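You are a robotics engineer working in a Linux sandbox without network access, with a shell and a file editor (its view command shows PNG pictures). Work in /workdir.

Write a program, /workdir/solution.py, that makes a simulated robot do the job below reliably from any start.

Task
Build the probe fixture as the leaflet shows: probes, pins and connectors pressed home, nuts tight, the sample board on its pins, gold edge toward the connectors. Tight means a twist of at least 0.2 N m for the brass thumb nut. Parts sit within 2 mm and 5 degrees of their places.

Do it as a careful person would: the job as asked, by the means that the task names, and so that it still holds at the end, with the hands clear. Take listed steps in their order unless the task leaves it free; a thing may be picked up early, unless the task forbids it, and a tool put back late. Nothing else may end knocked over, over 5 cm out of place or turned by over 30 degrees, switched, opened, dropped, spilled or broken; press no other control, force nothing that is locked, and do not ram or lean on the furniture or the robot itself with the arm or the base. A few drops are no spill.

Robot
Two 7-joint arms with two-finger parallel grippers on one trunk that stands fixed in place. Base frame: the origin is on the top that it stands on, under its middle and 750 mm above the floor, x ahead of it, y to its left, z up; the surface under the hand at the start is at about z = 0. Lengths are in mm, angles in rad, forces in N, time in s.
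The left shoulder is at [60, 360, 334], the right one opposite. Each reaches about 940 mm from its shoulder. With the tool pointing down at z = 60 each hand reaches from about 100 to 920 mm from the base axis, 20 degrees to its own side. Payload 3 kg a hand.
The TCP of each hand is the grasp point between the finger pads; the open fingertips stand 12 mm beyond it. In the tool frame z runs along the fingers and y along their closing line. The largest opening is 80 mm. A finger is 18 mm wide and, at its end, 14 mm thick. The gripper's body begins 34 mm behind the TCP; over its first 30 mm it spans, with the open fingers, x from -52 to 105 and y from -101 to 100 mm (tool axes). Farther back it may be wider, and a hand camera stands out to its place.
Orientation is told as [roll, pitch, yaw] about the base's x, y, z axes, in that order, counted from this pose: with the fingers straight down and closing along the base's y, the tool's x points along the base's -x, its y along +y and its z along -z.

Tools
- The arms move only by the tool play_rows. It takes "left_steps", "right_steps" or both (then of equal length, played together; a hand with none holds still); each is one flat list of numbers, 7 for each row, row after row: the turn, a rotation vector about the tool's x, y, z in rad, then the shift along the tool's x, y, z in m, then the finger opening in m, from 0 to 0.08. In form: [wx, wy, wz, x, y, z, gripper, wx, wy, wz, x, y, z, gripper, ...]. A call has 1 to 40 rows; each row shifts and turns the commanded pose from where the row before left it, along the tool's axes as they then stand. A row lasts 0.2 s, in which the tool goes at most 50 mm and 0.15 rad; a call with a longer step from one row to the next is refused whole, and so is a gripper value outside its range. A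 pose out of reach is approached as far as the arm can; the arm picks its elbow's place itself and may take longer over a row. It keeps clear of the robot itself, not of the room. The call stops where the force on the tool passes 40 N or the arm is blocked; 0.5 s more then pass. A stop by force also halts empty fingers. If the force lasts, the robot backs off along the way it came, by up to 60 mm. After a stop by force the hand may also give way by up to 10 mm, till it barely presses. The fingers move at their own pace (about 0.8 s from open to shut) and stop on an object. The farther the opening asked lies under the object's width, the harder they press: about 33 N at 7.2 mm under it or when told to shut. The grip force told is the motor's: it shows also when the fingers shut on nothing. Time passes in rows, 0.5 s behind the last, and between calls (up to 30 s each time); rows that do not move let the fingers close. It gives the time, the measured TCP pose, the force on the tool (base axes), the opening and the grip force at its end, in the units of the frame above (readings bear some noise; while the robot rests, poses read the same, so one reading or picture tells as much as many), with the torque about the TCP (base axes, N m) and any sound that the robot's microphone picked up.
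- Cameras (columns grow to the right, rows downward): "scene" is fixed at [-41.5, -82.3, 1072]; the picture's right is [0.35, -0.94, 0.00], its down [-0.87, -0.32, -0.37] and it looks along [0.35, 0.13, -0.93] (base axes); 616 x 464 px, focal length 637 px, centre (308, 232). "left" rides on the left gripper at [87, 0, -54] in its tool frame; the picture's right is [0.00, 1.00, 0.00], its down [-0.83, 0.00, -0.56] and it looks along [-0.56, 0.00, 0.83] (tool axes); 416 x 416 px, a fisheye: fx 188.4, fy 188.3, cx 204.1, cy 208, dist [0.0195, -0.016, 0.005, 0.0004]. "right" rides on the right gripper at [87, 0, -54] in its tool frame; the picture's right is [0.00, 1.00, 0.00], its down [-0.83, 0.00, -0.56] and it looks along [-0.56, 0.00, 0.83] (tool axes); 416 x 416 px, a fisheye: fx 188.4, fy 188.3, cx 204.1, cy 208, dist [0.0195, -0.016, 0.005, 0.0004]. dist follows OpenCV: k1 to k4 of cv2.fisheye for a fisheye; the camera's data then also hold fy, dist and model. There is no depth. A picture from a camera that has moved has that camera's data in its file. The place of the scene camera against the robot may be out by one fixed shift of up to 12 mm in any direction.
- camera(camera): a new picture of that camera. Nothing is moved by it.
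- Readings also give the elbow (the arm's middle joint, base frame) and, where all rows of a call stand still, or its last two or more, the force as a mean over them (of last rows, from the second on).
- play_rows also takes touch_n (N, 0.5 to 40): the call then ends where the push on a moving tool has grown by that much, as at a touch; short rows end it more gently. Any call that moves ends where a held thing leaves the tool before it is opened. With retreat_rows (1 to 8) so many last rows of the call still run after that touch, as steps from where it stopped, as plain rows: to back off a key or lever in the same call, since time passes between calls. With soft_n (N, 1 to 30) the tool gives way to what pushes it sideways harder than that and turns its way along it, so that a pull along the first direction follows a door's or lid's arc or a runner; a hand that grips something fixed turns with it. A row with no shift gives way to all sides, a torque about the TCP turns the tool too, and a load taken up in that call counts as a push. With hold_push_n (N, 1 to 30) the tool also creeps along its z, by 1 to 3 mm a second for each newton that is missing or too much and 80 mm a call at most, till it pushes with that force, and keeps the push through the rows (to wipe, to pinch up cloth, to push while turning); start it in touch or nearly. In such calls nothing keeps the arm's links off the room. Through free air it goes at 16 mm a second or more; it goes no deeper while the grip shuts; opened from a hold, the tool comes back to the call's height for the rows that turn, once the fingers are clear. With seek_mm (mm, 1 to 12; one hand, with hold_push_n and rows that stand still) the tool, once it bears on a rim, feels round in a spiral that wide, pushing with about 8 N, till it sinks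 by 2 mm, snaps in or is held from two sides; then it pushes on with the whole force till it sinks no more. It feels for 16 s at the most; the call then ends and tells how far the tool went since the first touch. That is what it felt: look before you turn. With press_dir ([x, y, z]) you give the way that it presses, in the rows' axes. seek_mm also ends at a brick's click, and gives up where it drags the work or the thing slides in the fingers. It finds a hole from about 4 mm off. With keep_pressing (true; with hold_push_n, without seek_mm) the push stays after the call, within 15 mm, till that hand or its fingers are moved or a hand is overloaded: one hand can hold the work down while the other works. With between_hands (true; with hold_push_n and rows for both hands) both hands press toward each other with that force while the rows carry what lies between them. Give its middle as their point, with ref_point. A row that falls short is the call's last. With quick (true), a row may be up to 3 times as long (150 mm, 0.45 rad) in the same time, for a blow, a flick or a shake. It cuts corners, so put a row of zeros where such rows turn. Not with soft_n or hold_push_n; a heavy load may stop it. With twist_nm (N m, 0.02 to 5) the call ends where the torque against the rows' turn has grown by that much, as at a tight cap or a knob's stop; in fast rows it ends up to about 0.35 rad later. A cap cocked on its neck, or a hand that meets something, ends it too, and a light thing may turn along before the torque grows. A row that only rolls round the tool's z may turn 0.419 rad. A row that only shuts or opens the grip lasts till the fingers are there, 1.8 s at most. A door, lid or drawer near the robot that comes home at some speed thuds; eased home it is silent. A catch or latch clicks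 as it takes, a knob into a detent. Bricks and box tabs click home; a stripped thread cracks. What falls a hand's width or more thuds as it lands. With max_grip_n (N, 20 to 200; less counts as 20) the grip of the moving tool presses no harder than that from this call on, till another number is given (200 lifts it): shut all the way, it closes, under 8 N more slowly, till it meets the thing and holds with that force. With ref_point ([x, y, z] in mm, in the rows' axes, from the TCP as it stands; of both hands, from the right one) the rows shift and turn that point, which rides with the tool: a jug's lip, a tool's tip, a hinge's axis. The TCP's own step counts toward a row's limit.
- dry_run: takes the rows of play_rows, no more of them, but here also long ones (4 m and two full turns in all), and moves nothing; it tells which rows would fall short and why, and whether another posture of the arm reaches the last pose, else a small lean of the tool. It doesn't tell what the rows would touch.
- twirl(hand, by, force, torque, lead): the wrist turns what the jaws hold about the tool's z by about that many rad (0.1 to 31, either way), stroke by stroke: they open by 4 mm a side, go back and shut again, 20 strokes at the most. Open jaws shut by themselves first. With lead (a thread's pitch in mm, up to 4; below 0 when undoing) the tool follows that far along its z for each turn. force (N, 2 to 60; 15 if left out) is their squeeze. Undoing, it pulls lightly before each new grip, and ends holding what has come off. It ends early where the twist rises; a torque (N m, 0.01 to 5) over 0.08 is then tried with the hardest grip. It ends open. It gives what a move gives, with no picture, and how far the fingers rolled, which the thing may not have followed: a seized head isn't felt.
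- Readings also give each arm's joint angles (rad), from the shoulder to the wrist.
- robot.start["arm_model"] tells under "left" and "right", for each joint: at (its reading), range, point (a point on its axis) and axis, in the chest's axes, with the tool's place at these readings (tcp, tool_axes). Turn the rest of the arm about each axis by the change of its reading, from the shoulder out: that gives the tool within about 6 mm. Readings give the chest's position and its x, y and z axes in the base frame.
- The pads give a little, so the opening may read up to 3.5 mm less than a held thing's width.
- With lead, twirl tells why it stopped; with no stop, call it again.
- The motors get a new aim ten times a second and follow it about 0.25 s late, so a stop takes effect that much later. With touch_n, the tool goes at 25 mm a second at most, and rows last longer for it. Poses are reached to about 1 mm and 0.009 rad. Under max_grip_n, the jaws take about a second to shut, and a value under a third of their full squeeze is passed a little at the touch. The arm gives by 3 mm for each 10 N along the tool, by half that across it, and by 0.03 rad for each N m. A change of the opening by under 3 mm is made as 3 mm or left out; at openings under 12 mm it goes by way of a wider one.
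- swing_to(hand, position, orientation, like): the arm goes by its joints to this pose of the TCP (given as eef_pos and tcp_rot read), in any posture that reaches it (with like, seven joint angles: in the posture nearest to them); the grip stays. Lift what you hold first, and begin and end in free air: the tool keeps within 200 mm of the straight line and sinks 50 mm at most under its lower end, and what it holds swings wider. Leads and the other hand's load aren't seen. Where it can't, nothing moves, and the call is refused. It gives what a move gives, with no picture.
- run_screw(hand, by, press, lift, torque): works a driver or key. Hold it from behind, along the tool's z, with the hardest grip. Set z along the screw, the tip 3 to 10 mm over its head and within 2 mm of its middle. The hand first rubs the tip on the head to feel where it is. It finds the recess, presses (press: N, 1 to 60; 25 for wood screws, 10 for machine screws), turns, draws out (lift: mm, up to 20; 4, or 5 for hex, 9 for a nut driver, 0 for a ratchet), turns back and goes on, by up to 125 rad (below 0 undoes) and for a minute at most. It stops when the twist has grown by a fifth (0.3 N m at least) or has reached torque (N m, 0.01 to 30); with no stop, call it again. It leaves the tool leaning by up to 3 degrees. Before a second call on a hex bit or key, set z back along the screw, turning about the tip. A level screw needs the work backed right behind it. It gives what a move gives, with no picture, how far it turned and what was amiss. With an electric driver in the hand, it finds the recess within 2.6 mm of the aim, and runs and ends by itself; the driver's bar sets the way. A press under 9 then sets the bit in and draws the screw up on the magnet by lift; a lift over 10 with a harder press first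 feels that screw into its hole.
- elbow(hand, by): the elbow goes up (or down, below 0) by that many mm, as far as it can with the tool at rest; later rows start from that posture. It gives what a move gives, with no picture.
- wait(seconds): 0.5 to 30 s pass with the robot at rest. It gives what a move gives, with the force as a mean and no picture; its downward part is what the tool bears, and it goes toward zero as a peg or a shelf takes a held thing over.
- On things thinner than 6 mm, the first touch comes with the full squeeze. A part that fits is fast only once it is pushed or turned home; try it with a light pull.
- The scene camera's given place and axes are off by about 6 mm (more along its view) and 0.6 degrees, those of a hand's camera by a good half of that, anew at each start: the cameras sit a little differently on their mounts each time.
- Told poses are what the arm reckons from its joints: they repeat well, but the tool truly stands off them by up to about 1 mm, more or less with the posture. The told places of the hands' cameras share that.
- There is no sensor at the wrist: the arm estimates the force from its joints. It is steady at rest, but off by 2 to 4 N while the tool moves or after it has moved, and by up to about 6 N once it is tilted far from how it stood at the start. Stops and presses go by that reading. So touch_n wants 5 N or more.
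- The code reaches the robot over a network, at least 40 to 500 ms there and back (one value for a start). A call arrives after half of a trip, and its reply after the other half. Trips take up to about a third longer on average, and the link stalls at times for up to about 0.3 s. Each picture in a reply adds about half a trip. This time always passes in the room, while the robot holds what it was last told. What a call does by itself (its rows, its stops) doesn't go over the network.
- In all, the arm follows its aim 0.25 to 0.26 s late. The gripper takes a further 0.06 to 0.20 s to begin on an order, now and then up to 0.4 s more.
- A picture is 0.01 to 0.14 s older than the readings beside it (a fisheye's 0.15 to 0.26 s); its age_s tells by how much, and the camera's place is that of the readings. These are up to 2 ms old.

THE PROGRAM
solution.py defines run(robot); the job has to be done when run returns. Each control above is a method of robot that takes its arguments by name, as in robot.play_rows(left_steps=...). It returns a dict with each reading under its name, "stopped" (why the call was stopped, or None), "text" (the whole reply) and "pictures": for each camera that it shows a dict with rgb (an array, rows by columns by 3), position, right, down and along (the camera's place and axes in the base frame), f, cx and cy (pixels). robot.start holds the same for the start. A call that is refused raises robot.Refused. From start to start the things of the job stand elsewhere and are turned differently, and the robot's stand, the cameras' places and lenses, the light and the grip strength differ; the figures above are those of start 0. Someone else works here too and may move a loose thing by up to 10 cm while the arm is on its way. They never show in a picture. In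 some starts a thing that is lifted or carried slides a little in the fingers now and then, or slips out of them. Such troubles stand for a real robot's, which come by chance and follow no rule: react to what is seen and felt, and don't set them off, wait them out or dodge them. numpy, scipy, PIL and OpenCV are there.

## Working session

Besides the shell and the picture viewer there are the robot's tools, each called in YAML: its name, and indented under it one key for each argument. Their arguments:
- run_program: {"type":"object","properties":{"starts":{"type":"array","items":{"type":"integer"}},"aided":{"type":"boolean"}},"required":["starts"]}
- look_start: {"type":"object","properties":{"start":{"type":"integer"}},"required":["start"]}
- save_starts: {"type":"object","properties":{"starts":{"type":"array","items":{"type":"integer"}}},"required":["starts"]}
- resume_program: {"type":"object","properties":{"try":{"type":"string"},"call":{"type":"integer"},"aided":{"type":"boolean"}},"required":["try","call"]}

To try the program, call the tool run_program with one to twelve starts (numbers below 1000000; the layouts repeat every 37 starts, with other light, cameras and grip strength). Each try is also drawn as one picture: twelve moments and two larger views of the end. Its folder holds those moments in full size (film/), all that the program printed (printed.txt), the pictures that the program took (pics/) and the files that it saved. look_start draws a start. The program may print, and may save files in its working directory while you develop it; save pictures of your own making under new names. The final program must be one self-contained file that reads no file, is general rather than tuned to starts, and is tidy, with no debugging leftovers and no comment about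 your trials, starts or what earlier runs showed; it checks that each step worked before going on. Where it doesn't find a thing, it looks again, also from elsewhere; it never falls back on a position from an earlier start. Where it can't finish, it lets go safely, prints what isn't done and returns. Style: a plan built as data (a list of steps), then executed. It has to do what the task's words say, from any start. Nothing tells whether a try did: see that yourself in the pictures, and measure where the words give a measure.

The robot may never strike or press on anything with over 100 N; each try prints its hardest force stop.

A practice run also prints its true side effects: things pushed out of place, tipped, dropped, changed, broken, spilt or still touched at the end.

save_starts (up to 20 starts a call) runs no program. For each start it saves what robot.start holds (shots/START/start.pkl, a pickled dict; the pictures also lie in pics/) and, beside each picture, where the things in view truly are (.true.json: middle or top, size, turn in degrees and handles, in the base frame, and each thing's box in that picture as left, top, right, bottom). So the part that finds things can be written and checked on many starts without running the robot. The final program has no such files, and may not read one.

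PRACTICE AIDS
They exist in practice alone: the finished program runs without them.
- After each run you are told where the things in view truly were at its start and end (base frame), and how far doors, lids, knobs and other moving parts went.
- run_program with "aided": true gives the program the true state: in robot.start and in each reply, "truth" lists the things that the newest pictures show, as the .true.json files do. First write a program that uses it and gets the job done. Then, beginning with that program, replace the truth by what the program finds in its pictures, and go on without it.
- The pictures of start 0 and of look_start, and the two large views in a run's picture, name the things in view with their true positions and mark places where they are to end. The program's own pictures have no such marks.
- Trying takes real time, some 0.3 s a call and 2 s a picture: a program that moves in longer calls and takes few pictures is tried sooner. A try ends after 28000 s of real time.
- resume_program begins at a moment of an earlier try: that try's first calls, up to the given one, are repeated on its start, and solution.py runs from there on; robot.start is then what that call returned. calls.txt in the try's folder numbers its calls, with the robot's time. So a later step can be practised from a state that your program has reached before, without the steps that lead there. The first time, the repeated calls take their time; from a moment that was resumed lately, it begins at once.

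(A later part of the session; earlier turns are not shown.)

```bash
cd /workdir/w; cat t50.py | head -40; for r in 033_start29 033_start34; do OMP_NUM_THREADS=1 timeout 250 python3 t50.py $r -v 2>&1 | grep -i "probe\|error\|miss" | cut -c1-120; done
```

```text
"""t50.py run: replay the small-part survey offline"""
from dv import *
import resource,time,types,re,os
run=sys.argv[1]; log=open(f'/workdir/runs/{run}/log.txt').read().split('== STEP')[1]
# shots before the first small note
head=log.split('NOTE red probe')[0] if 'NOTE red probe' in log else log
n=max(int(k) for k in re.findall(r'shot (\d+)',head))+1
S=[load(run,k) for k in range(n)]; last=pickle.load(open(f'/workdir/runs/{run}/shots/{n-1}.pkl','rb'))
views=[]
for k in range(n):
    s=pickle.load(open(f'/workdir/runs/{run}/shots/{k}.pkl','rb')); d=last['state']['arms'][s['side']=='left']; tool=Pose(*s['pose'])
    v=View(s['pic'],tool@Pose(*d['mount']),d['white']); v.cover(hand(s['gap'],s['gap']),tool,grow=0.5); views.append(v)
T={}
for s in S:
    for t in s.truth or []: T[(t['name'],tuple(t['centre']))]=t
b=Bench.__new__(Bench); b.things=[t for t in S[-1].things if t.kind.name in LARGE]; b.arms=Job(types.SimpleNamespace(Refused=KeyError,start=pickle.load(open('/workdir/shots/0/start.pkl','rb')))).arms
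b.bulky=find_bulky(views[:11],(90,620,-700,800))
def show(t,tag):
    c=t.pose((t.shape.cloud.min(0)+t.shape.cloud.max(0))/2); U=[u for u in T.values() if NAMES.get(u['name'],u['name'])==t.kind.name]
    u=min(U,key=lambda u:length(c-u['centre'])) if U else None; off=length(c-u['centre']) if u else -1
    if tag or off>3 or t.score<0.36 or '-v' in sys.argv: print('  ',tag,t.kind.name,'%.2f'%t.score,descr(t.shape,t.pose),'off %.0f'%off,u and (u['tilt'],u['yaw']))
b.look_closer=lambda t,v:show(t,'CLOSER')
t0=time.process_time(); tray=b.known('tray')[0]
b.locate([k for k in KINDS.values() if k.name not in LARGE],views,np.clip(around(tray.middle,260),(70,70,-700,-700),(540,540,700,700)),[5])
for t in b.things:
    if t.kind.name not in LARGE: show(t,'')
for u in T.values():
    nm=NAMES.get(u['name'],u['name'])
    if nm in KINDS and nm not in LARGE and not any(length(t.middle-u['centre'])<12 for t in b.known(nm)): print('   MISSED',u['name'],u['centre'],u['tilt'],u['yaw'])
print(run,n,'views cpu %.0f'%(time.process_time()-t0),'mem',resource.getrusage(resource.RUSAGE_SELF).ru_maxrss//1024,'missing',{k.name:b.missing(k) for k in KINDS.values() if b.missing(k)})
    red probe 0.35 (288.5,-10.0,32.4) tilt 0 yaw -88 off 1 (0, -90.0)
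    red probe 0.52 (242.0,-110.3,31.9) tilt 0 yaw -90 off 1 (0, -90.0)
    red probe 0.52 (287.9,-109.8,32.1) tilt 0 yaw -87 off 1 (0, -90.0)
    blue probe 0.42 (242.5,-10.1,32.6) tilt 0 yaw -91 off 1 (0, -90.0)
    blue probe 0.44 (242.5,-59.8,32.5) tilt 0 yaw -94 off 1 (0, -90.0)
    blue probe 0.43 (288.5,-59.8,32.1) tilt 0 yaw -97 off 1 (0, -90.0)
033_start29 16 views cpu 10 mem 307 missing {}
    red probe 0.42 (288.3,-10.5,32.6) tilt 0 yaw -88 off 1 (0, -90.0)
    red probe 0.33 (243.0,-111.7,32.6) tilt 0 yaw -87 off 2 (0, -90.0)
    red probe 0.44 (289.0,-110.1,32.7) tilt 0 yaw -88 off 1 (0, -90.0)
    blue probe 0.37 (242.3,-10.7,32.5) tilt 0 yaw -86 off 1 (0, -90.0)
    blue probe 0.39 (242.8,-60.6,32.9) tilt 0 yaw -85 off 1 (0, -90.0)
    blue probe 0.50 (288.9,-60.2,32.6) tilt 0 yaw -85 off 1 (0, -90.0)
033_start34 16 views cpu 5 mem 297 missing {}
```

```bash
cd /workdir/w; ls src; wc -l src/*.py; cat src/30_models.py
```

```text
10_head.py
20_shape.py
30_models.py
40_view.py
50_match.py
60_arm.py
70_plan.py
80_bench.py
85_job.py
90_plan.py
   96 src/10_head.py
  118 src/20_shape.py
  180 src/30_models.py
  184 src/40_view.py
  237 src/50_match.py
  175 src/60_arm.py
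  142 src/70_plan.py
  233 src/80_bench.py
  392 src/85_job.py
   37 src/90_plan.py
 1794 total
# ---------------------------------------------------------------- the things

# Colours against the gripper's white: log(R/G), log(B/G), leeway in both, least and most brightness.
COLOURS = {
    "red": (0.88, -0.07, 0.5, 0.3, 0.2, 2), "blue": (-0.37, 0.48, 0.3, 0.22, 0.2, 2),
    "green": (-0.65, -0.42, 0.45, 0.27, 0.2, 2), "brass": (0.18, -0.6, 0.17, 0.3, 0.2, 2),
    "yellow": (0.12, -0.42, 0.14, 0.2, 0.4, 2), "cyan": (-0.19, 0.03, 0.1, 0.06, 0.55, 2),
    "white": (0.03, -0.06, 0.09, 0.08, 0.65, 2), "grey": (-0.02, 0.0, 0.11, 0.12, 0.3, 0.95),
    "steel": (-0.1, 0.02, 0.24, 0.15, 0.12, 2), "gleam": (-0.05, 0, 0.24, 0.15, 0.25, 3),
    "black": (0, 0, 0.4, 0.4, 0.01, 0.47), "paper": (0.03, -0.04, 0.11, 0.09, 0.4, 2),
    "cloth": (0.15, -0.85, 0.15, 0.25, 0.3, 2),
}
FAINT_EDGE, GLARE = 0.025, 235

BASE_TOP, SOCKET_TOP, STUD_TOP = 35, 46, 79
SOCKETS = {"red": [(-28, 3), (28, 3), (28, 37)], "blue": [(0, 3), (-28, 37), (0, 37)]}
BUSHINGS = [(-56, 20), (56, 20)]
STUDS = [(-86, -18), (86, 58), (86, -18), (-86, 58)]

BASE = Shape(
    block(227, 168, 0, BASE_TOP, "cyan"),
    *[solid for colour, places in SOCKETS.items() for x, y in places
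      for solid in (rod(5, BASE_TOP, SOCKET_TOP, colour, x, y), hole(2, SOCKET_TOP, x, y))],
    *[solid for x, y in BUSHINGS for solid in (rod(7, BASE_TOP, SOCKET_TOP, None, x, y), hole(3.7, SOCKET_TOP, x, y))],
    *[rod(3.9, BASE_TOP, STUD_TOP, None, x, y) for x, y in STUDS],
    block(40, 10, BASE_TOP, SOCKET_TOP, "black", -45, -66), block(30, 10, BASE_TOP, SOCKET_TOP, "black", 45, -66), step=4)

PROBE_RACKS = list(product((-75, -25, 25), (-92, -46), [9]))
PIN_RACKS = [(75, -92, 9), (75, -46, 9)]
CONNECTOR_RACKS = {44: (-45, 92, 11), 34: (47, 92, 11)}
TRAY = Shape(
    block(200, 230, 0, 7, "grey"), *[rod(5.8, 7, 19, "black", x, y) for x, y, _ in PROBE_RACKS],
    *[rod(8, 7, 19, "black", x, y) for x, y, _ in PIN_RACKS], *[rod(3, 7, 19, None, x, 46) for x in (-75, -25, 25, 75)],
    *[block(long + 1.4, 14.3, 7, 21, "black", x, y) for long, (x, y, _) in CONNECTOR_RACKS.items()], step=4)

PLATE = Shape(
    block(204, 104, 0, 5, "yellow"), *[block(42.6, 9, 5, 18, "black", y=side * 45) for side in (-1, 1)],
    *[hole(4.1, 5, x, y - 20) for x, y in STUDS], *[hole(6.3, 5, x, y - 20) for x, y in BUSHINGS],
    *[hole(2.3, 5, x, y - 20) for places in SOCKETS.values() for x, y in places], step=4)
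BOARD = Shape(
    block(136, 55.6, 0, 2.2, "green"), block(26.4, 27.8, 2.2, 18.3, "black", y=4),
    block(102.6, 6.8, 1.8, 2.7, "yellow", y=-24.4), block(18.5, 12.6, 2.2, 11.5, "white", 34, 15),
    *[hole(2.5, 2.2, x, y - 20) for x, y in BUSHINGS], step=4)
LEAFLET = Shape(block(420, 305, -2, 0, "paper", y=152.5), step=3, middle=(0, 30, -1))
LEAFLET_STAND = Shape(block(450, 320, -140, 0, "paper", y=155), step=50)
SPACER = Shape(rod(8.8, 0, 29, "white"), hole(4.1, 29), hole(4.1, 0))
NUT = Shape(rod(12.4, 4, 15.4, "brass"), rod(7.5, 0, 4, "brass"), hole(4.2, 15.4), hole(4.2, 0))


def probe(colour):
    return Shape(rod(5.4, 10, 24, colour), rod(1.5, 1.2, 10), rod(1.4, 24, 44))


def pin(colour):
    return Shape(rod(5.8, 10, 47, colour), rod(3.1, 0.5, 10, rims=[-1]), rod(1.8, 47, 57, rims=[]))


def connector(long, colour):
    return Shape(block(long - 0.4, 12.7, 8.5, 28, colour), block(long - 7.5, 6, 0, 8.5, "black"))


@lru_cache(None)
def hand(narrow, wide):
    """The gripper in its tool frame. Each finger fills its way between the two openings."""
    fingers = [block(20, thick + (wide - narrow) / 2, low, high, y=side * (thick + (wide + narrow) / 2) / 2)
               for thick, low, high in ((14, -8, 12), (21, -18, -8), (29, -34, -18)) for side in (-1, 1)]
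    return Shape(*fingers, block(44, 204, -110, -34), block(27, 34, -80, -45, x=-38.5),
                 block(38, 34, -85, -49, x=91), rod(48, -260, -110), step=20)


MOUNT = Pose(Rotation.from_euler("zy", [np.pi / 2, -0.5968]).as_matrix(), (86.55, 0, -53.35))
PADS = Shape(*[block(17.8, 9, -6.3, 8.6, "black", y=side * 44.5) for side in (-1, 1)], step=2)

# A way to rest: its axes, the turn about the vertical after which it looks the same (0: any),
# how far it may lean, the level of its foot where that is certain, the least score to be believed,
# and its shape where it then looks different.
Stance = namedtuple("Stance", "axes period lean level least shape", defaults=(1.0, None, 0.28, None))

# A way to be held: the tool's pose in the part's frame, the width between the pads, and how poor a hold it is
# (None: a makeshift, in which the part shifts as the fingers shut).
Grip = namedtuple("Grip", "pose width cost")


def tipped(*degrees, axis=Y, least=0.37, shape=None):
    return [Stance(turn(axis * np.radians(angle)), 2 * np.pi, least=least, shape=shape) for angle in degrees]


def upright(lean, least=0.28):
    return Stance(np.eye(3), 0, lean, least=least)


def grips(width, points, yaw=0.0, pitch=0.0, roll=0.0, backs=(0, 3.5), cost=0.0):
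    """Grips at each of the points, best first: leaning or not, drawn back or not, the camera on either side."""
    leans = np.radians([0, 15, -15, 30, -30, 45, -45])
    for (rank, point), lean, back, way in product(enumerate(points), leans, backs, (0, np.pi)):
        R = tool_axes(yaw, pitch, roll) @ turn(lean * Y) @ turn(way * Z)
        yield Grip(Pose(R, point - back * R[:, 2]), width, cost + 0.7 * rank + 3 * abs(lean) + 0.25 * back)


def side_grips(width, *levels, yaw=0.0, cost=0.5):
    return grips(width, [level * Z for level in levels], yaw, np.pi / 2, backs=(0, 4, 7), cost=cost)


def deep_grips(width, point, **how):
    """Grips in which the fingertips all but reach the level of the point."""
    return [grip._replace(pose=grip.pose + abs(grip.pose.R[2]) @ (10, 0, 12.6) * Z)
            for grip in grips(width, [point], backs=[0], **how)]


def spins(count):
    return [Pose(turn(2 * np.pi * i / count * Z)) for i in range(count)]


@dataclass(eq=False)
class Kind:
    """twins: the turns that leave it as it was; racks: its places on the tray; shown: the share of it that shows;
    lean: how far the tool may lean against it while it is put on."""
    name: str
    shape: Shape
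    count: int
    stances: list
    twins: list = ()
    grips: list = ()
    racks: list = ()
    shown: float = 1.0
    lean: float = 1.0

    def __post_init__(self):
        def fits(grip):
            fingers = hand(grip.width + 5, grip.width + 12)
            return (fingers.gap(grip.pose.inverse()(self.shape.cloud)).min() > 0.5
                    and self.shape.gap(grip.pose(fingers.cloud)).min() > 0.3)

        self.round = self.shape.solids[0].round
        self.grips = sorted(filter(fits, self.grips), key=lambda grip: grip.cost)

    def goes_on_in(self, grip):
        return abs(grip.pose.R[2, 2]) > np.cos(self.lean)


def probe_kind(colour):
    return Kind(f"{colour} probe", probe(colour), 3, [*tipped(90), upright(0.2), *tipped(45, 135)], spins(24),
                [*grips(11, [24.5 * Z], backs=(0, 2.5, 5)), *side_grips(11, 17, 6)], PROBE_RACKS)


def connector_kind(colour, long):
    along = [x * X for x in (0, long / 2 - 9, 9 - long / 2)]
    return Kind(f"{colour} connector", connector(long, colour), 1,
                [Stance(np.eye(3), np.pi, 0.2), *tipped(90, 45, axis=X), *tipped(90, 180, 45), *tipped(135, axis=X)], spins(2),
                [*grips(13, [25 * Z + x for x in along], backs=(0, 3, 6)), *grips(long, [25 * Z], np.pi / 2, cost=1),
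                 *side_grips(long, 16, 11, yaw=np.pi / 2), *grips(13, [12 * Z + along[2]], pitch=np.pi / 2, cost=1),
                 *grips(13, [12 * Z], pitch=np.pi, cost=1), *grips(long, [12 * Z], np.pi / 2, np.pi, cost=1),
                 *grips(28, [14 * Z + x for x in along], roll=np.pi / 2, backs=(4, 7), cost=1)],
                [CONNECTOR_RACKS[long]])


FLAT = Stance(np.eye(3), 2 * np.pi, 0, 0)
KINDS = {kind.name: kind for kind in (
    Kind("base", BASE, 1, [FLAT]),
    Kind("leaflet", LEAFLET, 1, [Stance(turn(-Z * np.pi / 2) @ turn(X * np.pi / 3), 1.2, 0, 4)], shown=0.8),
    Kind("plate", PLATE, 1, [Stance(np.eye(3), np.pi)], spins(2),
         [*deep_grips(10, (0, 45, 5)), *deep_grips(43, (0, 45, 5), yaw=np.pi / 2, cost=7)]),
    Kind("board", BOARD, 1, [Stance(np.eye(3), 2 * np.pi)], spins(1),
         [*grips(28, [(0, 4, 15.5)], backs=(0, 3, 6)), *grips(27, [(0, -4, 15.5)], np.pi / 2, backs=(0, 3, 6), cost=1.5)]),
    Kind("tray", TRAY, 1, [FLAT], shown=0.45),
    probe_kind("red"), probe_kind("blue"),
    Kind("pin", pin("steel"), 2,
         [*tipped(90, least=0.25, shape=pin("gleam")), upright(0.2, 0.36), *tipped(50, 130, least=0.28, shape=pin("gleam"))],
         spins(24), [*grips(12, [36 * Z, 42 * Z]), *side_grips(12, 28, 16)], PIN_RACKS),
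    Kind("nut", NUT, 4, [upright(0.3), *tipped(90, 40, 135, 180)], spins(24),
         [*grips(25, [15.5 * Z]), *side_grips(25, 10), *grips(25, [2.5 * Z], pitch=np.pi, cost=1)], lean=0.3),
    Kind("spacer", SPACER, 4, [upright(0.1), Stance(turn(Y * np.pi / 2), np.pi, least=0.33), *tipped(35)],
         spins(24) + [Pose(turn(np.pi * Y), 29 * Z) @ spin for spin in spins(24)],
         [*grips(17, [27 * Z, 30 * Z]), *side_grips(17, 14.5, 6),
          *grips(29, [(x, 0, 14.5) for x in (0, 5, -5)], roll=np.pi / 2, backs=(4,), cost=1)], shown=0.7),
    connector_kind("green", 34), connector_kind("grey", 44),
)}
LARGE = "base", "leaflet", "plate", "board", "tray"
```

```bash
cd /workdir/w; cat src/80_bench.py
```

```text
# ---------------------------------------------------------------- keeping track of the table

TABLE = 30, 540, -540, 660


class Unfinished(Exception):
    """The job can't be finished."""


def assembly(parts):
    """The base with these parts seated on it, as one kind of thing. Where the plate is on, that is its main body."""
    parts = sorted(parts, key=lambda part: part.kind.name != "plate")
    solids = [solid._replace(middle=part.seat(solid.middle)) for part in parts for solid in part.shape.solids]
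    first = sum(part.kind.name == "plate" for part in parts)
    return replace(KINDS["base"], shape=Shape(*solids[:first], *BASE.solids, *solids[first:], step=4), shown=1 - len(parts) / 60)


class Bench:
    """The arms and what is known of the things before them. A thing with a score of zero is lost."""

    def __init__(self, robot):
        self.arms, self.refused = [Arm(robot, "right"), Arm(robot, "left")], robot.Refused
        self.things, self.trusted, self.bulky = [], [], np.zeros((0, 3))

    def known(self, name=None, but=None):
        adrift = not any(t.score > 0 and t.kind.name == "base" for t in self.things)
        return [t for t in self.things if t.score > 0 and not (t.seat and adrift) and t is not but and name in (None, t.kind.name)]

    @property
    def base(self):
        return self.known("base")[0]

    def surroundings(self, place, but=None):
        carried = [arm.held for arm in self.arms]
        return Surroundings(place, [thing for thing in self.known(but=but) if thing not in carried], self.bulky)

    def path(self, arm, target, lowest=CARRY):
        """The lowest route to the target that keeps the hand and its load off the leaflet."""
        points = hand(80, 80).cloud[::12]
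        if arm.held:
            points = np.vstack([points, arm.grip.pose.inverse()(arm.held.shape.cloud[::5])])
        for height in (lowest, lowest + 60, lowest + 140):
            route = arm.route(target, height)
            if all(leaflet.gap(pose(points)).min() > 15 for leaflet in self.known("leaflet") for pose in route):
                break
        return [*route, *[target + rise * Z for rise in (60, 40, 20) if target.p[2] + rise < height], target, target]

    def park(self, arm, lowest=CARRY):
        if not arm.resting:
            for on_the_spot in (True, False):
                if arm.reaches(self.path(arm, arm.rest, lowest)):
                    break
                arm.unwind(on_the_spot)
            arm.play(self.path(arm, arm.rest, lowest))

    def try_travel(self, arm, target, onward=(), alone=True):
        """Takes the arm to the target, if it reaches that and the poses that follow. If not, the last is shunned.

        Beside anything bulky the hand feels its way down.
        """
        for other in self.arms:
            if alone and other is not arm:
                self.park(other)
        if abs(arm.joints[2]) > 0.6:
            arm.unwind()
        path = self.path(arm, target)
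        arm.shunned.append([target, *onward][-1])
        if not arm.reaches([*path, *onward]):
            return False
        above = target + (CARRY - target.p[2]) * Z
        wary = target.p[2] < CARRY - 10 and any(length((self.bulky - target.p)[:, :2]) < 150)
        arm.play(self.path(arm, above) if wary else path)
        if wary and arm.go(target, step=20, touch_n=12)[0]:
            arm.go(above)
            return False
        arm.shunned.pop()
        return True

    def forget_failures(self):
        for arm in self.arms:
            arm.shunned.clear()

    def travel(self, arm, target, onward=(), alone=True):
        if not self.try_travel(arm, target, onward, alone):
            raise Mishap(f"the {arm.side} arm doesn't reach the place in that posture")

    def look_at(self, point, earlier=()):
        """A list with a close view of a point, from a side that the earlier views leave out, if a hand gets there."""
        near, options = self.surroundings(point + 60 * Z), []
        lowest = 92 if all(self.known(name) for name in ("base", "plate", "board")) else 145
        for yaw, pitch, far in product(np.arange(12) * np.pi / 6, (0, 0.35), (90, 130, 180)):
            R = tool_axes(yaw, pitch)
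            pose = Pose(R, point - R @ [58 - 0.53 * far, 0, far])
            cost = far / 30 + pitch + near.cramp(hand(80, 80), pose + -20 * Z) + TOO_HARD * (pose.p[2] < lowest)
            cost += sum(5 * np.exp(-length(pose(MOUNT.p) - view.eye.p) / 50) for view in earlier)
            for arm in self.arms:
                effort = length(pose.p - arm.aim.p) / 300 + 0.5 * abs(arm.bearing(pose)[1] - arm.bearing(arm.aim)[1])
                options.append((cost + effort + arm.strain(pose) + 100 * bool(arm.held), arm, pose))
        for _, arm, pose in sorted(options, key=lambda option: option[0])[:8]:
            arm.opening = 0 if arm.held else 80
            if self.try_travel(arm, pose):
                return [arm.look()]
        return []

    def sweep(self, shift=0):
        """Views of the whole table, taken with the free hands."""
        views = []
        for arm in [arm for arm in self.arms if not arm.held]:
            shots, arm.opening = [], 80
            for i, y in enumerate(np.arange(590, 140, -110) if arm.sign > 0 else np.arange(-510, 160, 110)):
                if self.try_travel(arm, Pose(tool_axes(0, 0.2), (315 + 90 * ((i + shift) % 2), y, CARRY))):
                    shots.append(arm.shoot())
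            if arm.white is None:
                arm.mount, arm.white = calibrate([picture for picture, _, _ in shots])
            views += [arm.view(*shot) for shot in shots]
        return views

    def missing(self, kind):
        return kind.count - len(self.known(kind.name))

    def note(self, thing):
        thing.kind = KINDS[thing.kind.name]
        thing.shape = LEAFLET_STAND if thing.kind.name == "leaflet" else thing.kind.shape
        self.things.append(straighten(thing))

    def locate(self, kinds, views, area, levels):
        """Notes the missing things of these kinds that the views show: first those that are easy to tell."""
        for kind, tray in product(kinds, self.known("tray")):
            for place in kind.racks:
                thing = Thing(kind.shape, tray.pose @ Pose(p=place), kind, Stance(np.eye(3), 0, 0, place[2]))
                if self.missing(kind) and not any(overlap(thing, other) for other in self.known()):
                    if settle(thing, nearest(views, thing.middle), self.known(), 1.0).score > 0.22:
                        self.note(thing)
        examined = []
        for stances in (slice(1), slice(None)):
            doubtful = []
            for kind in kinds:
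                where = (400, 640, -400, 400) if kind.name == "leaflet" else area
                for thing in find(kind, self.missing(kind), views, where, levels, self.known(), kind.stances[stances], self.plausible):
                    if self.missing(kind) and (certain(thing, views) or kind.name == "leaflet"):
                        self.note(thing)
                    elif not any(other.kind is kind and overlap(thing, other) for other in examined):
                        doubtful.append(thing)
            for thing in sorted(doubtful, key=lambda thing: -thing.score):
                if self.missing(thing.kind) and not any(overlap(thing, other) for other in self.known()):
                    examined.append(thing)
                    self.look_closer(thing, views)

    def plausible(self, thing):
        """Whether the thing is clear of the robot's trunk and of the table, and has something to rest on."""
        cloud = thing.pose(thing.shape.cloud)
        if any(any(length(arm.columns - thing.middle[:2]) < (120, 75)) for arm in self.arms) or cloud[:, 2].min() < -5:
            return False
        return (cloud[:, 2].min() < 5 or thing.kind.name in LARGE or any(other.gap(cloud).min() < 4 for other in self.known())
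                or any(length(self.bulky - thing.middle) < 30))

    def look_closer(self, thing, views):
        """Notes a doubtful thing as two closer views show it, if they do."""
        count = len(views)
        for _ in range(2):
            views += self.look_at(thing.middle, views)
        area, level = around(thing.middle, 25), thing.shape.lowest(thing.pose)
        for thing in find(thing.kind, len(views) > count, views, area, [level], self.known(), thing.kind.stances, self.plausible)[:1]:
            self.note(thing)

    def hunt(self, kind, place):
        """Looks for one more thing of a kind, near a place and then ever farther from it."""
        place, views, missing = np.array([*place[:2], 20]), [], self.missing(kind)
        levels = (12, 45, 80) if kind.name in LARGE else (4, 37, 70)[:2 + any(t.seat for t in self.known("plate"))]
        for reach, ring, count in ((50, 0, 2), (170, 90, 4), (330, 220, 6), (1200, 0, 0)):
            for angle in np.arange(count) * 2 * np.pi / max(1, count):
                spot = place + ring * np.array([np.cos(angle), np.sin(angle), 0])
                views += self.look_at(np.clip(spot, (130, -480, 0), (460, 600, 50)), views)
            views += [] if count else self.sweep(1)
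            area = np.clip(around(place, reach), np.repeat(TABLE[::2], 2), np.repeat(TABLE[1::2], 2))
            self.locate([kind], views, area, levels)
            if self.missing(kind) < missing:
                return
        raise Unfinished(f"the {kind.name} wasn't found")

    def survey(self):
        for arm in self.arms:
            self.park(arm, lowest=340)
        views = self.sweep()
        self.bulky = find_bulky(views, (90, 620, -700, 800))
        self.locate([KINDS[name] for name in LARGE], views, TABLE, [17])
        if not self.known("base"):
            self.hunt(KINDS["base"], (300, 100))
        area = TABLE
        for tray in self.known("tray"):
            area = np.clip(around(tray.middle, 260), (70, 70, -700, -700), (540, 540, 700, 700))
            for x, y in ((-55, 10), (-55, 90), (55, 90), (55, 10)):
                views += self.look_at(tray.pose((x, y, 15)), views)
        self.locate([kind for kind in KINDS.values() if kind.name not in LARGE], views, area, [5])
        for kind in KINDS.values():
            while kind.grips and self.missing(kind):
                self.hunt(kind, self.known("tray")[0].pose((0, 70, 0)) if self.known("tray") else (350, -100))

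    def find_lost(self):
        """Looks again for whatever seems no longer to be where it was. What is there after all is trusted for a while."""
        self.trusted = []
        for thing in sorted((t for t in self.things if t.score == 0), key=lambda thing: thing.kind.name != "base"):
            self.hunt(assembly([t for t in self.things if t.seat]) if thing.kind.name == "base" else thing.kind, thing.middle)
            self.things.remove(thing)
            self.trusted += [found for found in self.known(thing.kind.name) if length(found.middle - thing.middle) < 4]
            self.move_base(self.base.pose)

    def move_base(self, pose):
        self.base.pose = pose
        for thing in self.things:
            if thing.seat:
                thing.pose = pose @ thing.seat

    def check_base(self, view, but=None):
        """Fits the base to a new view."""
        cover = [plate for plate in self.known("plate", but) if plate.seat]
        kind, others = assembly(cover), [t for t in self.known(but=self.base) if t not in cover]
        level = Pose(turn(self.base.pose.yaw * Z), self.base.pose.p * [1, 1, 0])
        tried = []
        for step in (0, 3, 8):
            rough = polish(kind.shape, FLAT, level.R[None], level(kind.shape.middle)[None], [view], step)[0] if step else level
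            pose = fit(kind.shape, rough, [view], [0, 0, 0.02, 2, 2, 0.4], others)
            tried.append((match(Thing(kind.shape, pose, kind), [view], others), pose))
            if tried[-1][0] > SURE:
                break
        score, pose = max(tried, key=lambda trial: trial[0])
        if score > 0.2:
            self.move_base(pose)
        elif self.base not in self.trusted and unhidden(view, level(kind.shape.core), others).mean() > 0.4:
            self.base.score = 0
            raise Mishap("the base doesn't seem to be where it was")
```

```bash
cd /workdir/w; cat src/85_job.py src/90_plan.py
```

```text
# ---------------------------------------------------------------- the skills

THREAD_PITCH, STROKE = 1.5, 3.2
TURNING_GRIPS = [Grip(Pose(tool_axes(0, lean), 15.5 * Z), 25, 4 * abs(lean)) for lean in (0, 0.13, -0.13, 0.26, -0.26)]


def likeliest(misses):
    """Where a narrow hole most likely lies, across and along the fingers' closing line, after these misses."""
    grid = np.dstack(np.meshgrid(*[np.linspace(-3, 3, 61)] * 2))
    chance = np.exp(-1.3 * length(grid / (0.9, 0.55)))
    for miss in misses:
        chance *= 1 - 0.92 * np.exp(-(length(grid - miss) / 0.7) ** 4)
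    return grid.reshape(-1, 2)[blur(chance, 4).argmax()]


class Job(Bench):
    """What the robot does with the parts. Each skill checks its result and raises Mishap if it is amiss."""

    def creep(self, arm, target, step=10):
        """Goes on to the target till something is touched twice. Tells whether it got about there."""
        for _ in range(2):
            if not arm.go(target, step=step, touch_n=6)[0] or length(arm.pose.p - target.p) < 2:
                return True
        return length(arm.pose.p - target.p) < 4

    def grasp(self, arm, thing, grip, play, giver=None):
        """Checks the thing's place from close by, goes in and shuts the fingers on it."""
        tool = thing.pose @ grip.pose
        back = -55 * tool.R[:, 2]
        arm.opening = grip.width + play
        self.travel(arm, tool + back, [tool], alone=not giver)
        view, others = arm.look(), self.known(but=thing)
        if giver:
            others = [Thing(hand(round(giver.gap), round(giver.gap)), giver.pose)]
        doubt = [0.01, 0.01, 0.01, 1.5, 1.5, 1.5] if giver else [0.01, 0.01, 0.1, 3, 3, 0.5]
        pose = fit(thing.shape, thing.pose, [view], doubt, others)
        if giver or match(replace(thing, pose=pose), [view], others) > 0.45 * min(thing.score, 0.5):
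            thing.pose = pose
        elif thing not in self.trusted:
            thing.score = 0
            raise Mishap(f"the {thing.kind.name} doesn't seem to be where it was")
        target = thing.pose @ grip.pose
        reached = self.creep(arm, target + back * 0.6) and self.creep(arm, target)
        if reached:
            arm.shut()
        if not reached or not (2 if grip.cost is None else grip.width - 3.5) < arm.gap < grip.width + 2.5:
            arm.shunned.append(tool)
            arm.open(grip.width + play)
            arm.go(arm.aim + back * min(1, length(arm.pose.p - (tool + back).p) / 55), step=15)
            thing.score *= bool(giver)
            raise Mishap(f"the fingers didn't get hold of the {thing.kind.name}")
        off = target.inverse()(arm.pose.p) * [1, 0, 1]
        arm.held, arm.grip = thing, grip._replace(pose=grip.pose @ Pose(p=off), width=min(grip.width, round(arm.gap) + 2))

    def lift(self, arm):
        """Raises the part just grasped. One beside an arm's column is drawn away first, lest it catch there."""
        cloud, away = arm.held.pose(arm.held.shape.cloud), 0
        for one in self.arms:
            near = length((cloud - one.shoulder)[:, :2]).min()
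            away = away + unit((arm.held.middle - one.shoulder) * [1, 1, 0]) * max(0, 125 - near)
        arm.play([arm.aim + 9 * Z, arm.aim + 12 * Z + away, arm.aim + 30 * Z + away], step=10)

    def check_hold(self, arm, view):
        """Fits the held part to a new view, since it may have slid or turned between the pads. Tells whether it could."""
        thing, tool, tried = arm.held, arm.pose, []
        views, fingers = [view.bare], [Thing(hand(arm.grip.width + 1, arm.grip.width + 1), tool)]
        for slide, swing in product((0, 3, 6, 9, -3, -6), [0] if thing.kind.round else (0, 0.12, -0.12, 0.25, -0.25)):
            moved = bool(slide or swing)
            doubt = [0, 0, 0, 0.2, 0.3] if thing.kind.round else [2e-4 * thing.shape.radius, 0.03, 0.01, 1, 0.4]
            pose = thing.pose.turned(swing * tool.R[:, 1], tool.p) + -slide * Z
            for _ in range(1 + (thing.kind.name in LARGE)):
                pose = fit(thing.shape, pose, views, [*doubt, 0.3 + moved], fingers, tool.R, tool.p)
            tried.append((match(replace(thing, pose=pose), views, fingers) - 0.05 * bool(slide) - 0.4 * abs(swing), pose))
        score, pose = max(tried, key=lambda trial: trial[0])
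        if score > 0.15:
            thing.pose, arm.grip = pose, arm.grip._replace(pose=pose.inverse() @ tool)
        return score > 0.15

    def release(self, arm):
        arm.open(max(arm.gap + 7, 18))
        arm.go(arm.aim + 50 * Z, step=20)

    def hand_over(self, way):
        giver, taker, thing = way.pick.arm, way.place.arm, way.thing
        self.travel(giver, way.tool)
        self.check_hold(giver, giver.look())
        thing.pose = thing.pose @ way.twin
        giver.grip = giver.grip._replace(pose=way.twin.inverse() @ giver.grip.pose)
        self.grasp(taker, thing, way.place.grip, 10, giver)
        giver.open(giver.gap + 7)
        giver.go(giver.aim + -70 * giver.aim.R[:, 2], step=15)
        return taker

    def set_down(self, arm):
        """Lays the held part on a free spot of the table."""
        thing, grip, options = arm.held, arm.grip, []
        taken = np.vstack([self.bulky, *[other.pose(other.shape.cloud[::4]) for other in self.known(but=thing)]])
        spots = np.array(list(product(spread(130, 440, 25), spread(-420, 520, 25))))
        room = np.array([length(taken[:, :2] - spot).min() for spot in spots]) - thing.shape.radius
        trunk = length(spots[:, None] - np.vstack([one.columns for one in self.arms])).min(1) - thing.shape.radius
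        merit = (np.minimum(room, 70) + 0.25 * np.minimum(trunk, 240) - 0.04 * length(spots - arm.pose.p[:2])
                 - 0.1 * np.abs(spots[:, 1]))
        levels = [Pose(), Pose(thing.pose.R), Pose(turn(-tilt_of(-arm.pose.R[:, 2])) @ thing.pose.R)]
        level = min(levels, key=lambda pose: pose(thing.shape.middle)[2] - thing.shape.lowest(pose) + tilt_cost(pose @ grip.pose) / 2)
        for i in best_apart(merit - merit.min(), spots, 60, 6):
            poses = [Pose(spin.R @ level.R, [*spots[i], 0] - spin.R @ level.R @ thing.shape.middle) for spin in spins(12)]
            poses = [pose + -min(pose(thing.shape.cloud)[:, 2].min(), hand(20, 20).lowest(pose @ grip.pose) - 1) * Z for pose in poses]
            for hold in holds([arm], grip, poses, self.surroundings(poses[0].p, thing), (7,)):
                options.append((hold.cost - 0.2 * merit[i], hold.pose @ grip.pose))
        for _, tool in sorted(options, key=lambda option: option[0]):
            if self.try_travel(arm, tool + 50 * Z, [tool]):
                self.creep(arm, tool + -2 * Z, step=3)
                self.release(arm)
                thing.score = 0
                return
        raise Unfinished(f"there is no free spot for the {thing.kind.name}")

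    def choose(self, things, seat):
        """The cheapest way to bring one of the things to the seat. Easy ways are sought first."""
        at_seat = self.surroundings(seat.p + 20 * Z)
        for bound in (3, 6, 11, 20, 2 * TOO_HARD):
            way = Way(bound, None, None)
            for thing in things:
                other = best_way(self.arms, thing, seat, self.surroundings(thing.middle, thing), at_seat, way.cost)
                way = other if other.thing else way
            if way.thing:
                return way
        self.forget_failures()
        things[0].score = 0
        raise Mishap(f"the fingers find no room around the {things[0].kind.name}")

    def fetch(self, step):
        """Takes a part of the step's kind in a grip that suits its seat. Tells which arm has it, if one has."""
        seat = self.base.pose @ step.seat
        if all(thing.seat for thing in self.known(step.part)):
            self.hunt(KINDS[step.part], (self.known("tray") + [self.base])[0].middle)
        loose = [thing for thing in self.known(step.part) if not thing.seat]
        in_the_way = [thing for thing in loose if (abs(self.base.pose.inverse()(thing.middle)) < BASE.halves[0] * [1, 1, 9]).all()]
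        way = self.choose(in_the_way or loose, seat)
        arm, way.thing.pose = way.pick.arm, way.pick.pose
        self.grasp(arm, way.thing, way.pick.grip, way.pick.play)
        self.lift(arm)
        if not way.place:
            self.set_down(arm)
            raise Mishap(f"the {step.part} was laid where it can be gripped better")
        return self.hand_over(way) if way.tool else arm

    def touch_down(self, arm, step, home):
        """Lifts the held part clear and lowers it toward home till it touches. Tells how high it stays."""
        top = home + (step.entry + 3) * Z
        arm.play([arm.aim + max(0, top.p[2] - arm.aim.p[2]) * Z, top, top], step=8)
        arm.go(home + (step.rest - 1.5) * Z, step=step.pace, touch_n=6)
        return arm.pose.p[2] - home.p[2]

    def peck(self, arm, step, home):
        """Touches down around home till the part sinks in deeper than on the rim. Tells whether it did."""
        across = unit(np.cross(home.R[:, 1], Z))
        axes, misses, heights = np.array([across, np.cross(Z, across)]), [], [step.entry + 0.7]
        for last in np.arange(10) == 9:
            shift = misses[np.argmin(heights[1:])] if last else likeliest(misses)
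            heights.append(self.touch_down(arm, step, home + shift @ axes))
            if heights[-1] < np.median(heights[:-1]) - (0.7 if last else 1.2):
                return True
            misses.append(axes @ (arm.pose.p - home.p))
        return False

    def press_in(self, arm, step, home, width):
        """Finds the hole and presses the part into it. Tells whether it was heard to snap home."""
        if not self.peck(arm, step, home):
            return False
        entered = arm.pose
        snapped = "snap" in arm.shove(step.push, entered.p[2] - home.p[2]) or "snap" in arm.seek(step.push, width)
        arm.go(entered + (arm.pose.p - entered.p)[2] * Z, strict=False)
        return snapped

    def slip_on(self, arm, step, home, width):
        """Lowers the part over its studs or pins, feeling for them if it stops high. Tells whether it went down."""
        slack = min(5, step.entry / 3)
        if self.touch_down(arm, step, home) > slack / 2:
            arm.seek(step.push, width)
        return arm.pose.p[2] - home.p[2] < slack and length((arm.pose.p - home.p)[:2]) < width + 2

    def catch_thread(self, arm, step, home, _):
        """Sets the nut on its stud and gives it a first turn. Tells whether it then withstands a light pull."""
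        if not self.peck(arm, step, home):
            return False
        self.stroke(arm, self.free_turn(arm, arm.held.pose, arm.grip), strict=False)
        return arm.go(arm.aim + 5 * Z, step=1, touch_n=6)[0]

    def insert(self, arm, step):
        """Brings the held part over its seat and puts it on. Tells whether it went home."""
        thing, seat = arm.held, self.base.pose @ step.seat
        twins = [seat @ twin for twin in thing.kind.twins]
        if step.rest:
            twins = sorted(twins, key=lambda pose: -self.free_turn(arm, pose, arm.grip))[:6]
        options = holds([arm], arm.grip, twins, self.surroundings(seat.p + 20 * Z), (7,))
        if not options or not thing.kind.goes_on_in(arm.grip):
            return False
        seat = self.base.pose.inverse() @ options[0].pose

        def over(height):
            return self.base.pose @ (seat + height * Z) @ arm.grip.pose

        def hidden(tool, field=np.pi):
            """The share of the base that lies behind the part, or more than this angle off the camera's axis."""
            points = (tool.inverse() @ self.base.pose)(BASE.core)
            behind = np.isfinite(thing.shape.entries(arm.grip.pose(MOUNT.p), arm.grip.pose(points))).any(1)
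            return (behind | (unit(points - MOUNT.p) @ MOUNT.R[:, 2] < np.cos(field))).mean()

        def align():
            """Finds the part and the base anew. Tells whether the part still hangs as it should."""
            view = arm.look()
            sound = self.check_hold(arm, view) or thing.kind.name not in LARGE
            if sound and hidden(arm.pose) < 0.6:
                self.check_base(view)
            return sound

        high = CARRY - over(0).p[2]
        lookouts = [(over(high) + aside * self.base.pose.R[:, 1], abs(aside) / 50) for aside in (0, 90, -90, 130, -130)]
        lookout, _ = min(lookouts, key=lambda option: option[1] + arm.strain(option[0]) + 10 * hidden(option[0], 1.05))
        self.travel(arm, lookout, [over(high), over(0)])
        if not align():
            return False
        if length(over(high).p - arm.aim.p) > 15:
            arm.go(over(high))
        for width in (3, 4, 6):
            arm.go(over(step.entry + 9), step=20)
            if align() and step.seating(self, arm, step, over(0), width):
                thing.seat = seat + step.rest * Z
                self.move_base(self.base.pose)
                return True
            arm.go(arm.aim + max(0, (over(step.entry + 5).p - arm.aim.p)[2]) * Z, step=8)
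        return False

    def as_seen(self, thing, views):
        """A part that should be on its seat, as the views show it there or a little higher."""
        self.check_base(views[-1], thing)
        others = self.known(but=thing)
        seen = [replace(thing, pose=fit(thing.shape, thing.pose + rise * Z, views, [0.01, 0.01, 0.02, 0.5, 0.5, 2], others))
                for rise in (0, 3.5, 7)]
        return max((replace(one, score=match(one, views, others)) for one in seen), key=lambda one: one.score)

    def check_level(self, arm, thing):
        """Checks in a picture, and in doubt in two more, that the part lies right down on its seat."""
        views = [arm.look()]
        for doubts in range(3):
            views += self.look_at(thing.middle, views) if doubts else []
            seen = self.as_seen(thing, views)
            if seen.score > 0.2 and length(seen.middle - thing.middle) < 2:
                return
        thing.pose, thing.score, thing.seat = seen.pose, seen.score * (seen.score > SURE), None
        raise Mishap(f"the {thing.kind.name} doesn't sit on its seat")

    def tamp(self, arm, thing, force):
        """Presses on the middle of a part's top with the shut fingers, which levels it if it went in cocked."""
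        above, opening, tips = arm.aim, arm.opening, hand(0, 0).cloud @ arm.aim.R.T
        top = thing.middle + thing.shape.halves[0][2] * Z
        tool = Pose(above.R, top - tips[tips[:, 2] < tips[:, 2].min() + 0.8].mean(0))
        arm.shut()
        arm.go(tool + 10 * Z, step=20)
        if arm.go(tool + -3 * Z, step=2, touch_n=6)[0]:
            arm.shove(force, max(0, arm.pose.p[2] - tool.p[2]))
        arm.go(above, step=20)
        arm.open(opening)

    def leave(self, arm, step):
        """Lets go of a seated part and checks that it stays. A small one is felt for if it is hard to see."""
        thing, tool, width = arm.held, arm.aim, arm.gap
        self.release(arm)
        if step.tamp:
            self.tamp(arm, thing, step.tamp)
        if thing.kind.name in LARGE:
            self.check_level(arm, thing)
        elif self.as_seen(thing, [arm.look()]).score < 0.2:
            self.creep(arm, tool)
            arm.shut()
            if abs(arm.gap - width) > 2.5:
                thing.score, thing.seat = 0, None
            self.release(arm)
            if not thing.seat:
                raise Mishap(f"the {thing.kind.name} didn't stay on its seat")

    def mount(self, step):
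        """Puts a part of the step's kind on its seat, unless one is there. Tells which it is."""
        for thing in self.known(step.part):
            place = self.base.pose.inverse() @ thing.pose
            if step.rest and not thing.seat and not any(arm.held for arm in self.arms) and place.R[2, 2] > 0.98:
                if length((place.p - step.seat.p)[:2]) < 3:
                    thing.seat = step.seat + max(0, place.p[2] - step.seat.p[2]) * Z
            if thing.seat and length((thing.seat.p - step.seat.p)[:2]) < 1:
                return thing
        arm = next((arm for arm in self.arms if arm.held), None) or self.fetch(step)
        thing = arm.held
        if not self.insert(arm, step):
            self.set_down(arm)
            self.base.score = 0
            raise Mishap(f"the {step.part} didn't go home")
        self.leave(arm, step)
        return thing

    def free_turn(self, arm, pose, grip):
        """How far the arm can turn a nut clockwise from this pose on, in this grip."""
        leaflets = Surroundings(pose.p, self.known("leaflet"), self.bulky)
        for angle in np.arange(0, STROKE + 0.1, 0.2):
            tool = pose.turned(-angle * Z, pose.p) @ grip.pose
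            if arm.strain(tool) + leaflets.cramp(hand(25, 35), tool) > 3:
                return max(0, angle - 0.2)
        return STROKE

    def stroke(self, arm, angle, lead=THREAD_PITCH, pace=ROLL - 0.005, **options):
        """Turns the tool clockwise about the nut, sinking with the thread. Tells whether the twist stopped it."""
        start, axis = arm.aim, (arm.aim @ arm.grip.pose.inverse()).p
        turns = np.linspace(0, angle, int(abs(angle) / pace) + 2)[1:]
        poses = [start.turned(-a * Z, axis) + -a * lead / (2 * np.pi) * Z for a in turns]
        return arm.play([*poses, poses[-1]], **options)[0]

    def screw_on(self, step):
        """Puts a nut on its stud and runs it down, stroke by stroke, till the twist shows that it is tight."""
        nut, options = self.mount(step), []
        for arm, spin, grip in product(self.arms, nut.kind.twins, TURNING_GRIPS):
            tool = Pose(spin.R, nut.pose.p) @ grip.pose
            angle = self.free_turn(arm, Pose(spin.R, nut.pose.p), grip)
            twist = arm.bearing(tool)[2] - angle / 2
            cost = grip.cost + abs(twist) / 3 - angle + length(arm.aim.p - tool.p) / 1000
            options += [(cost, arm, grip, tool.R, angle)] * (angle > 0.3)
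        if not options:
            self.forget_failures()
            raise Mishap("the hand finds no room to turn the nut")
        _, arm, grip, R, angle = min(options, key=lambda option: option[0])

        def start():
            return Pose(R, nut.pose(grip.pose.p))

        def take_hold():
            """Opens the fingers, turns them back and shuts them anew. Tells whether the nut is between them."""
            arm.opening = 35
            back = np.linspace(arm.bearing(start())[1] - arm.bearing(arm.aim)[1], 0, 9)
            arm.play([arm.aim, *[start().turned(-a * Z, nut.pose.p) for a in back[:: 1 if back[0] > 0.4 else 8]], start()])
            arm.shut()
            return abs(arm.gap - grip.width) < 2.5

        arm.opening = 35
        self.travel(arm, start() + 30 * Z, [start()])
        self.check_base(arm.look())
        arm.grip, stops, turned, down, tight = grip, 0, 0, False, False
        reached = self.creep(arm, start())
        while reached and turned < 55 and take_hold():
            if stops >= (3 if down else 5):
                self.stroke(arm, 0.6, 0, pace=0.1, strict=False)
                tight = True
                break
            if stops or turned > 42:
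                stopped = self.stroke(arm, 0.6, 0, pace=0.1, twist_nm=0.23)
            else:
                stopped = self.stroke(arm, angle, THREAD_PITCH * (not down), twist_nm=0.3)
            done = max(0.3, arm.bearing(start())[1] - arm.bearing(arm.pose)[1])
            stops, turned = (stops + 1) * stopped, turned + done
            nut.seat = Pose(p=np.maximum(step.seat.p, nut.seat.p - done * THREAD_PITCH / (2 * np.pi) * Z))
            down = nut.seat.p[2] == step.seat.p[2]
            self.move_base(self.base.pose)
        self.release(arm)
        if tight:
            nut.seat = step.seat
            self.move_base(self.base.pose)
        if not (tight and down):
            self.check_level(arm, nut)
        if not tight:
            raise Mishap("the nut doesn't get tight")

    def do(self, step):
        """Does a step. After a Mishap it finds what is lost and tries again, every third time from the arms' rest."""
        for attempt in range(1, 19):
            try:
                for arm in self.arms * (attempt % 3 == 0):
                    self.park(arm)
                self.find_lost()
                return step.skill(self, step) if step.part else step.skill(self)
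            except (Mishap, self.refused) as mishap:
                print(f"{step.name}: {mishap}.")
        raise Unfinished("it failed again and again")

    def clear_away(self):
        """Lays down whatever is still held and takes both hands away."""
        for arm in self.arms:
            try:
                if arm.held:
                    self.set_down(arm)
                self.park(arm)
            except (Mishap, Unfinished, self.refused) as trouble:
                print(f"While clearing away: {trouble}.")


# ---------------------------------------------------------------- the plan

# seat: where the part's foot ends, in the base's frame; seating: how it is brought there from above;
# entry: how far above the seat it first meets the fixture; push: the force to seat it (N);
# tamp: the force with which it is then pressed level; rest: how high it stays till it is turned;
# pace: the length of a row while it feels its way down.
Step = namedtuple("Step", "name skill part seat seating entry push tamp rest pace", defaults=(None, None, None, 0, 0, 0, 0, 2))


def mount(part, x, y, level, seating, skill=Job.mount, **how):
    return Step(f"the {part} at ({x}, {y})", skill, part, Pose(p=(x, y, level)), seating, **how)


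PLAN = [
    Step("finding the parts", Job.survey),
    *[mount(f"{colour} probe", x, y, 36, Job.press_in, entry=10, push=17) for colour, places in SOCKETS.items() for x, y in places],
    *[mount("pin", x, y, 36, Job.press_in, entry=10, push=25) for x, y in BUSHINGS],
    mount("grey connector", -45, -66, 37, Job.press_in, entry=10.5, push=26, tamp=18),
    mount("green connector", 45, -66, 37, Job.press_in, entry=10.5, push=26, tamp=18),
    *[mount("spacer", x, y, 35, Job.slip_on, entry=44, push=8, pace=4) for x, y in STUDS],
    mount("plate", 0, 20, 64, Job.slip_on, entry=30, push=10, pace=4),
    *[mount("nut", x, y, 69, Job.catch_thread, Job.screw_on, entry=10, rest=8, pace=1) for x, y in STUDS],
    mount("board", 0, 20, 83, Job.slip_on, entry=11, push=6),
]


def run(robot):
    job, left = Job(robot), list(PLAN)
    try:
        while left:
            job.do(left[0])
            left.pop(0)
    except Unfinished as reason:
        print(f"Stopped, because {reason}. Not done: {'; '.join(step.name for step in left)}.")
    job.clear_away()
    if not left:
        print("The fixture is built.")
```

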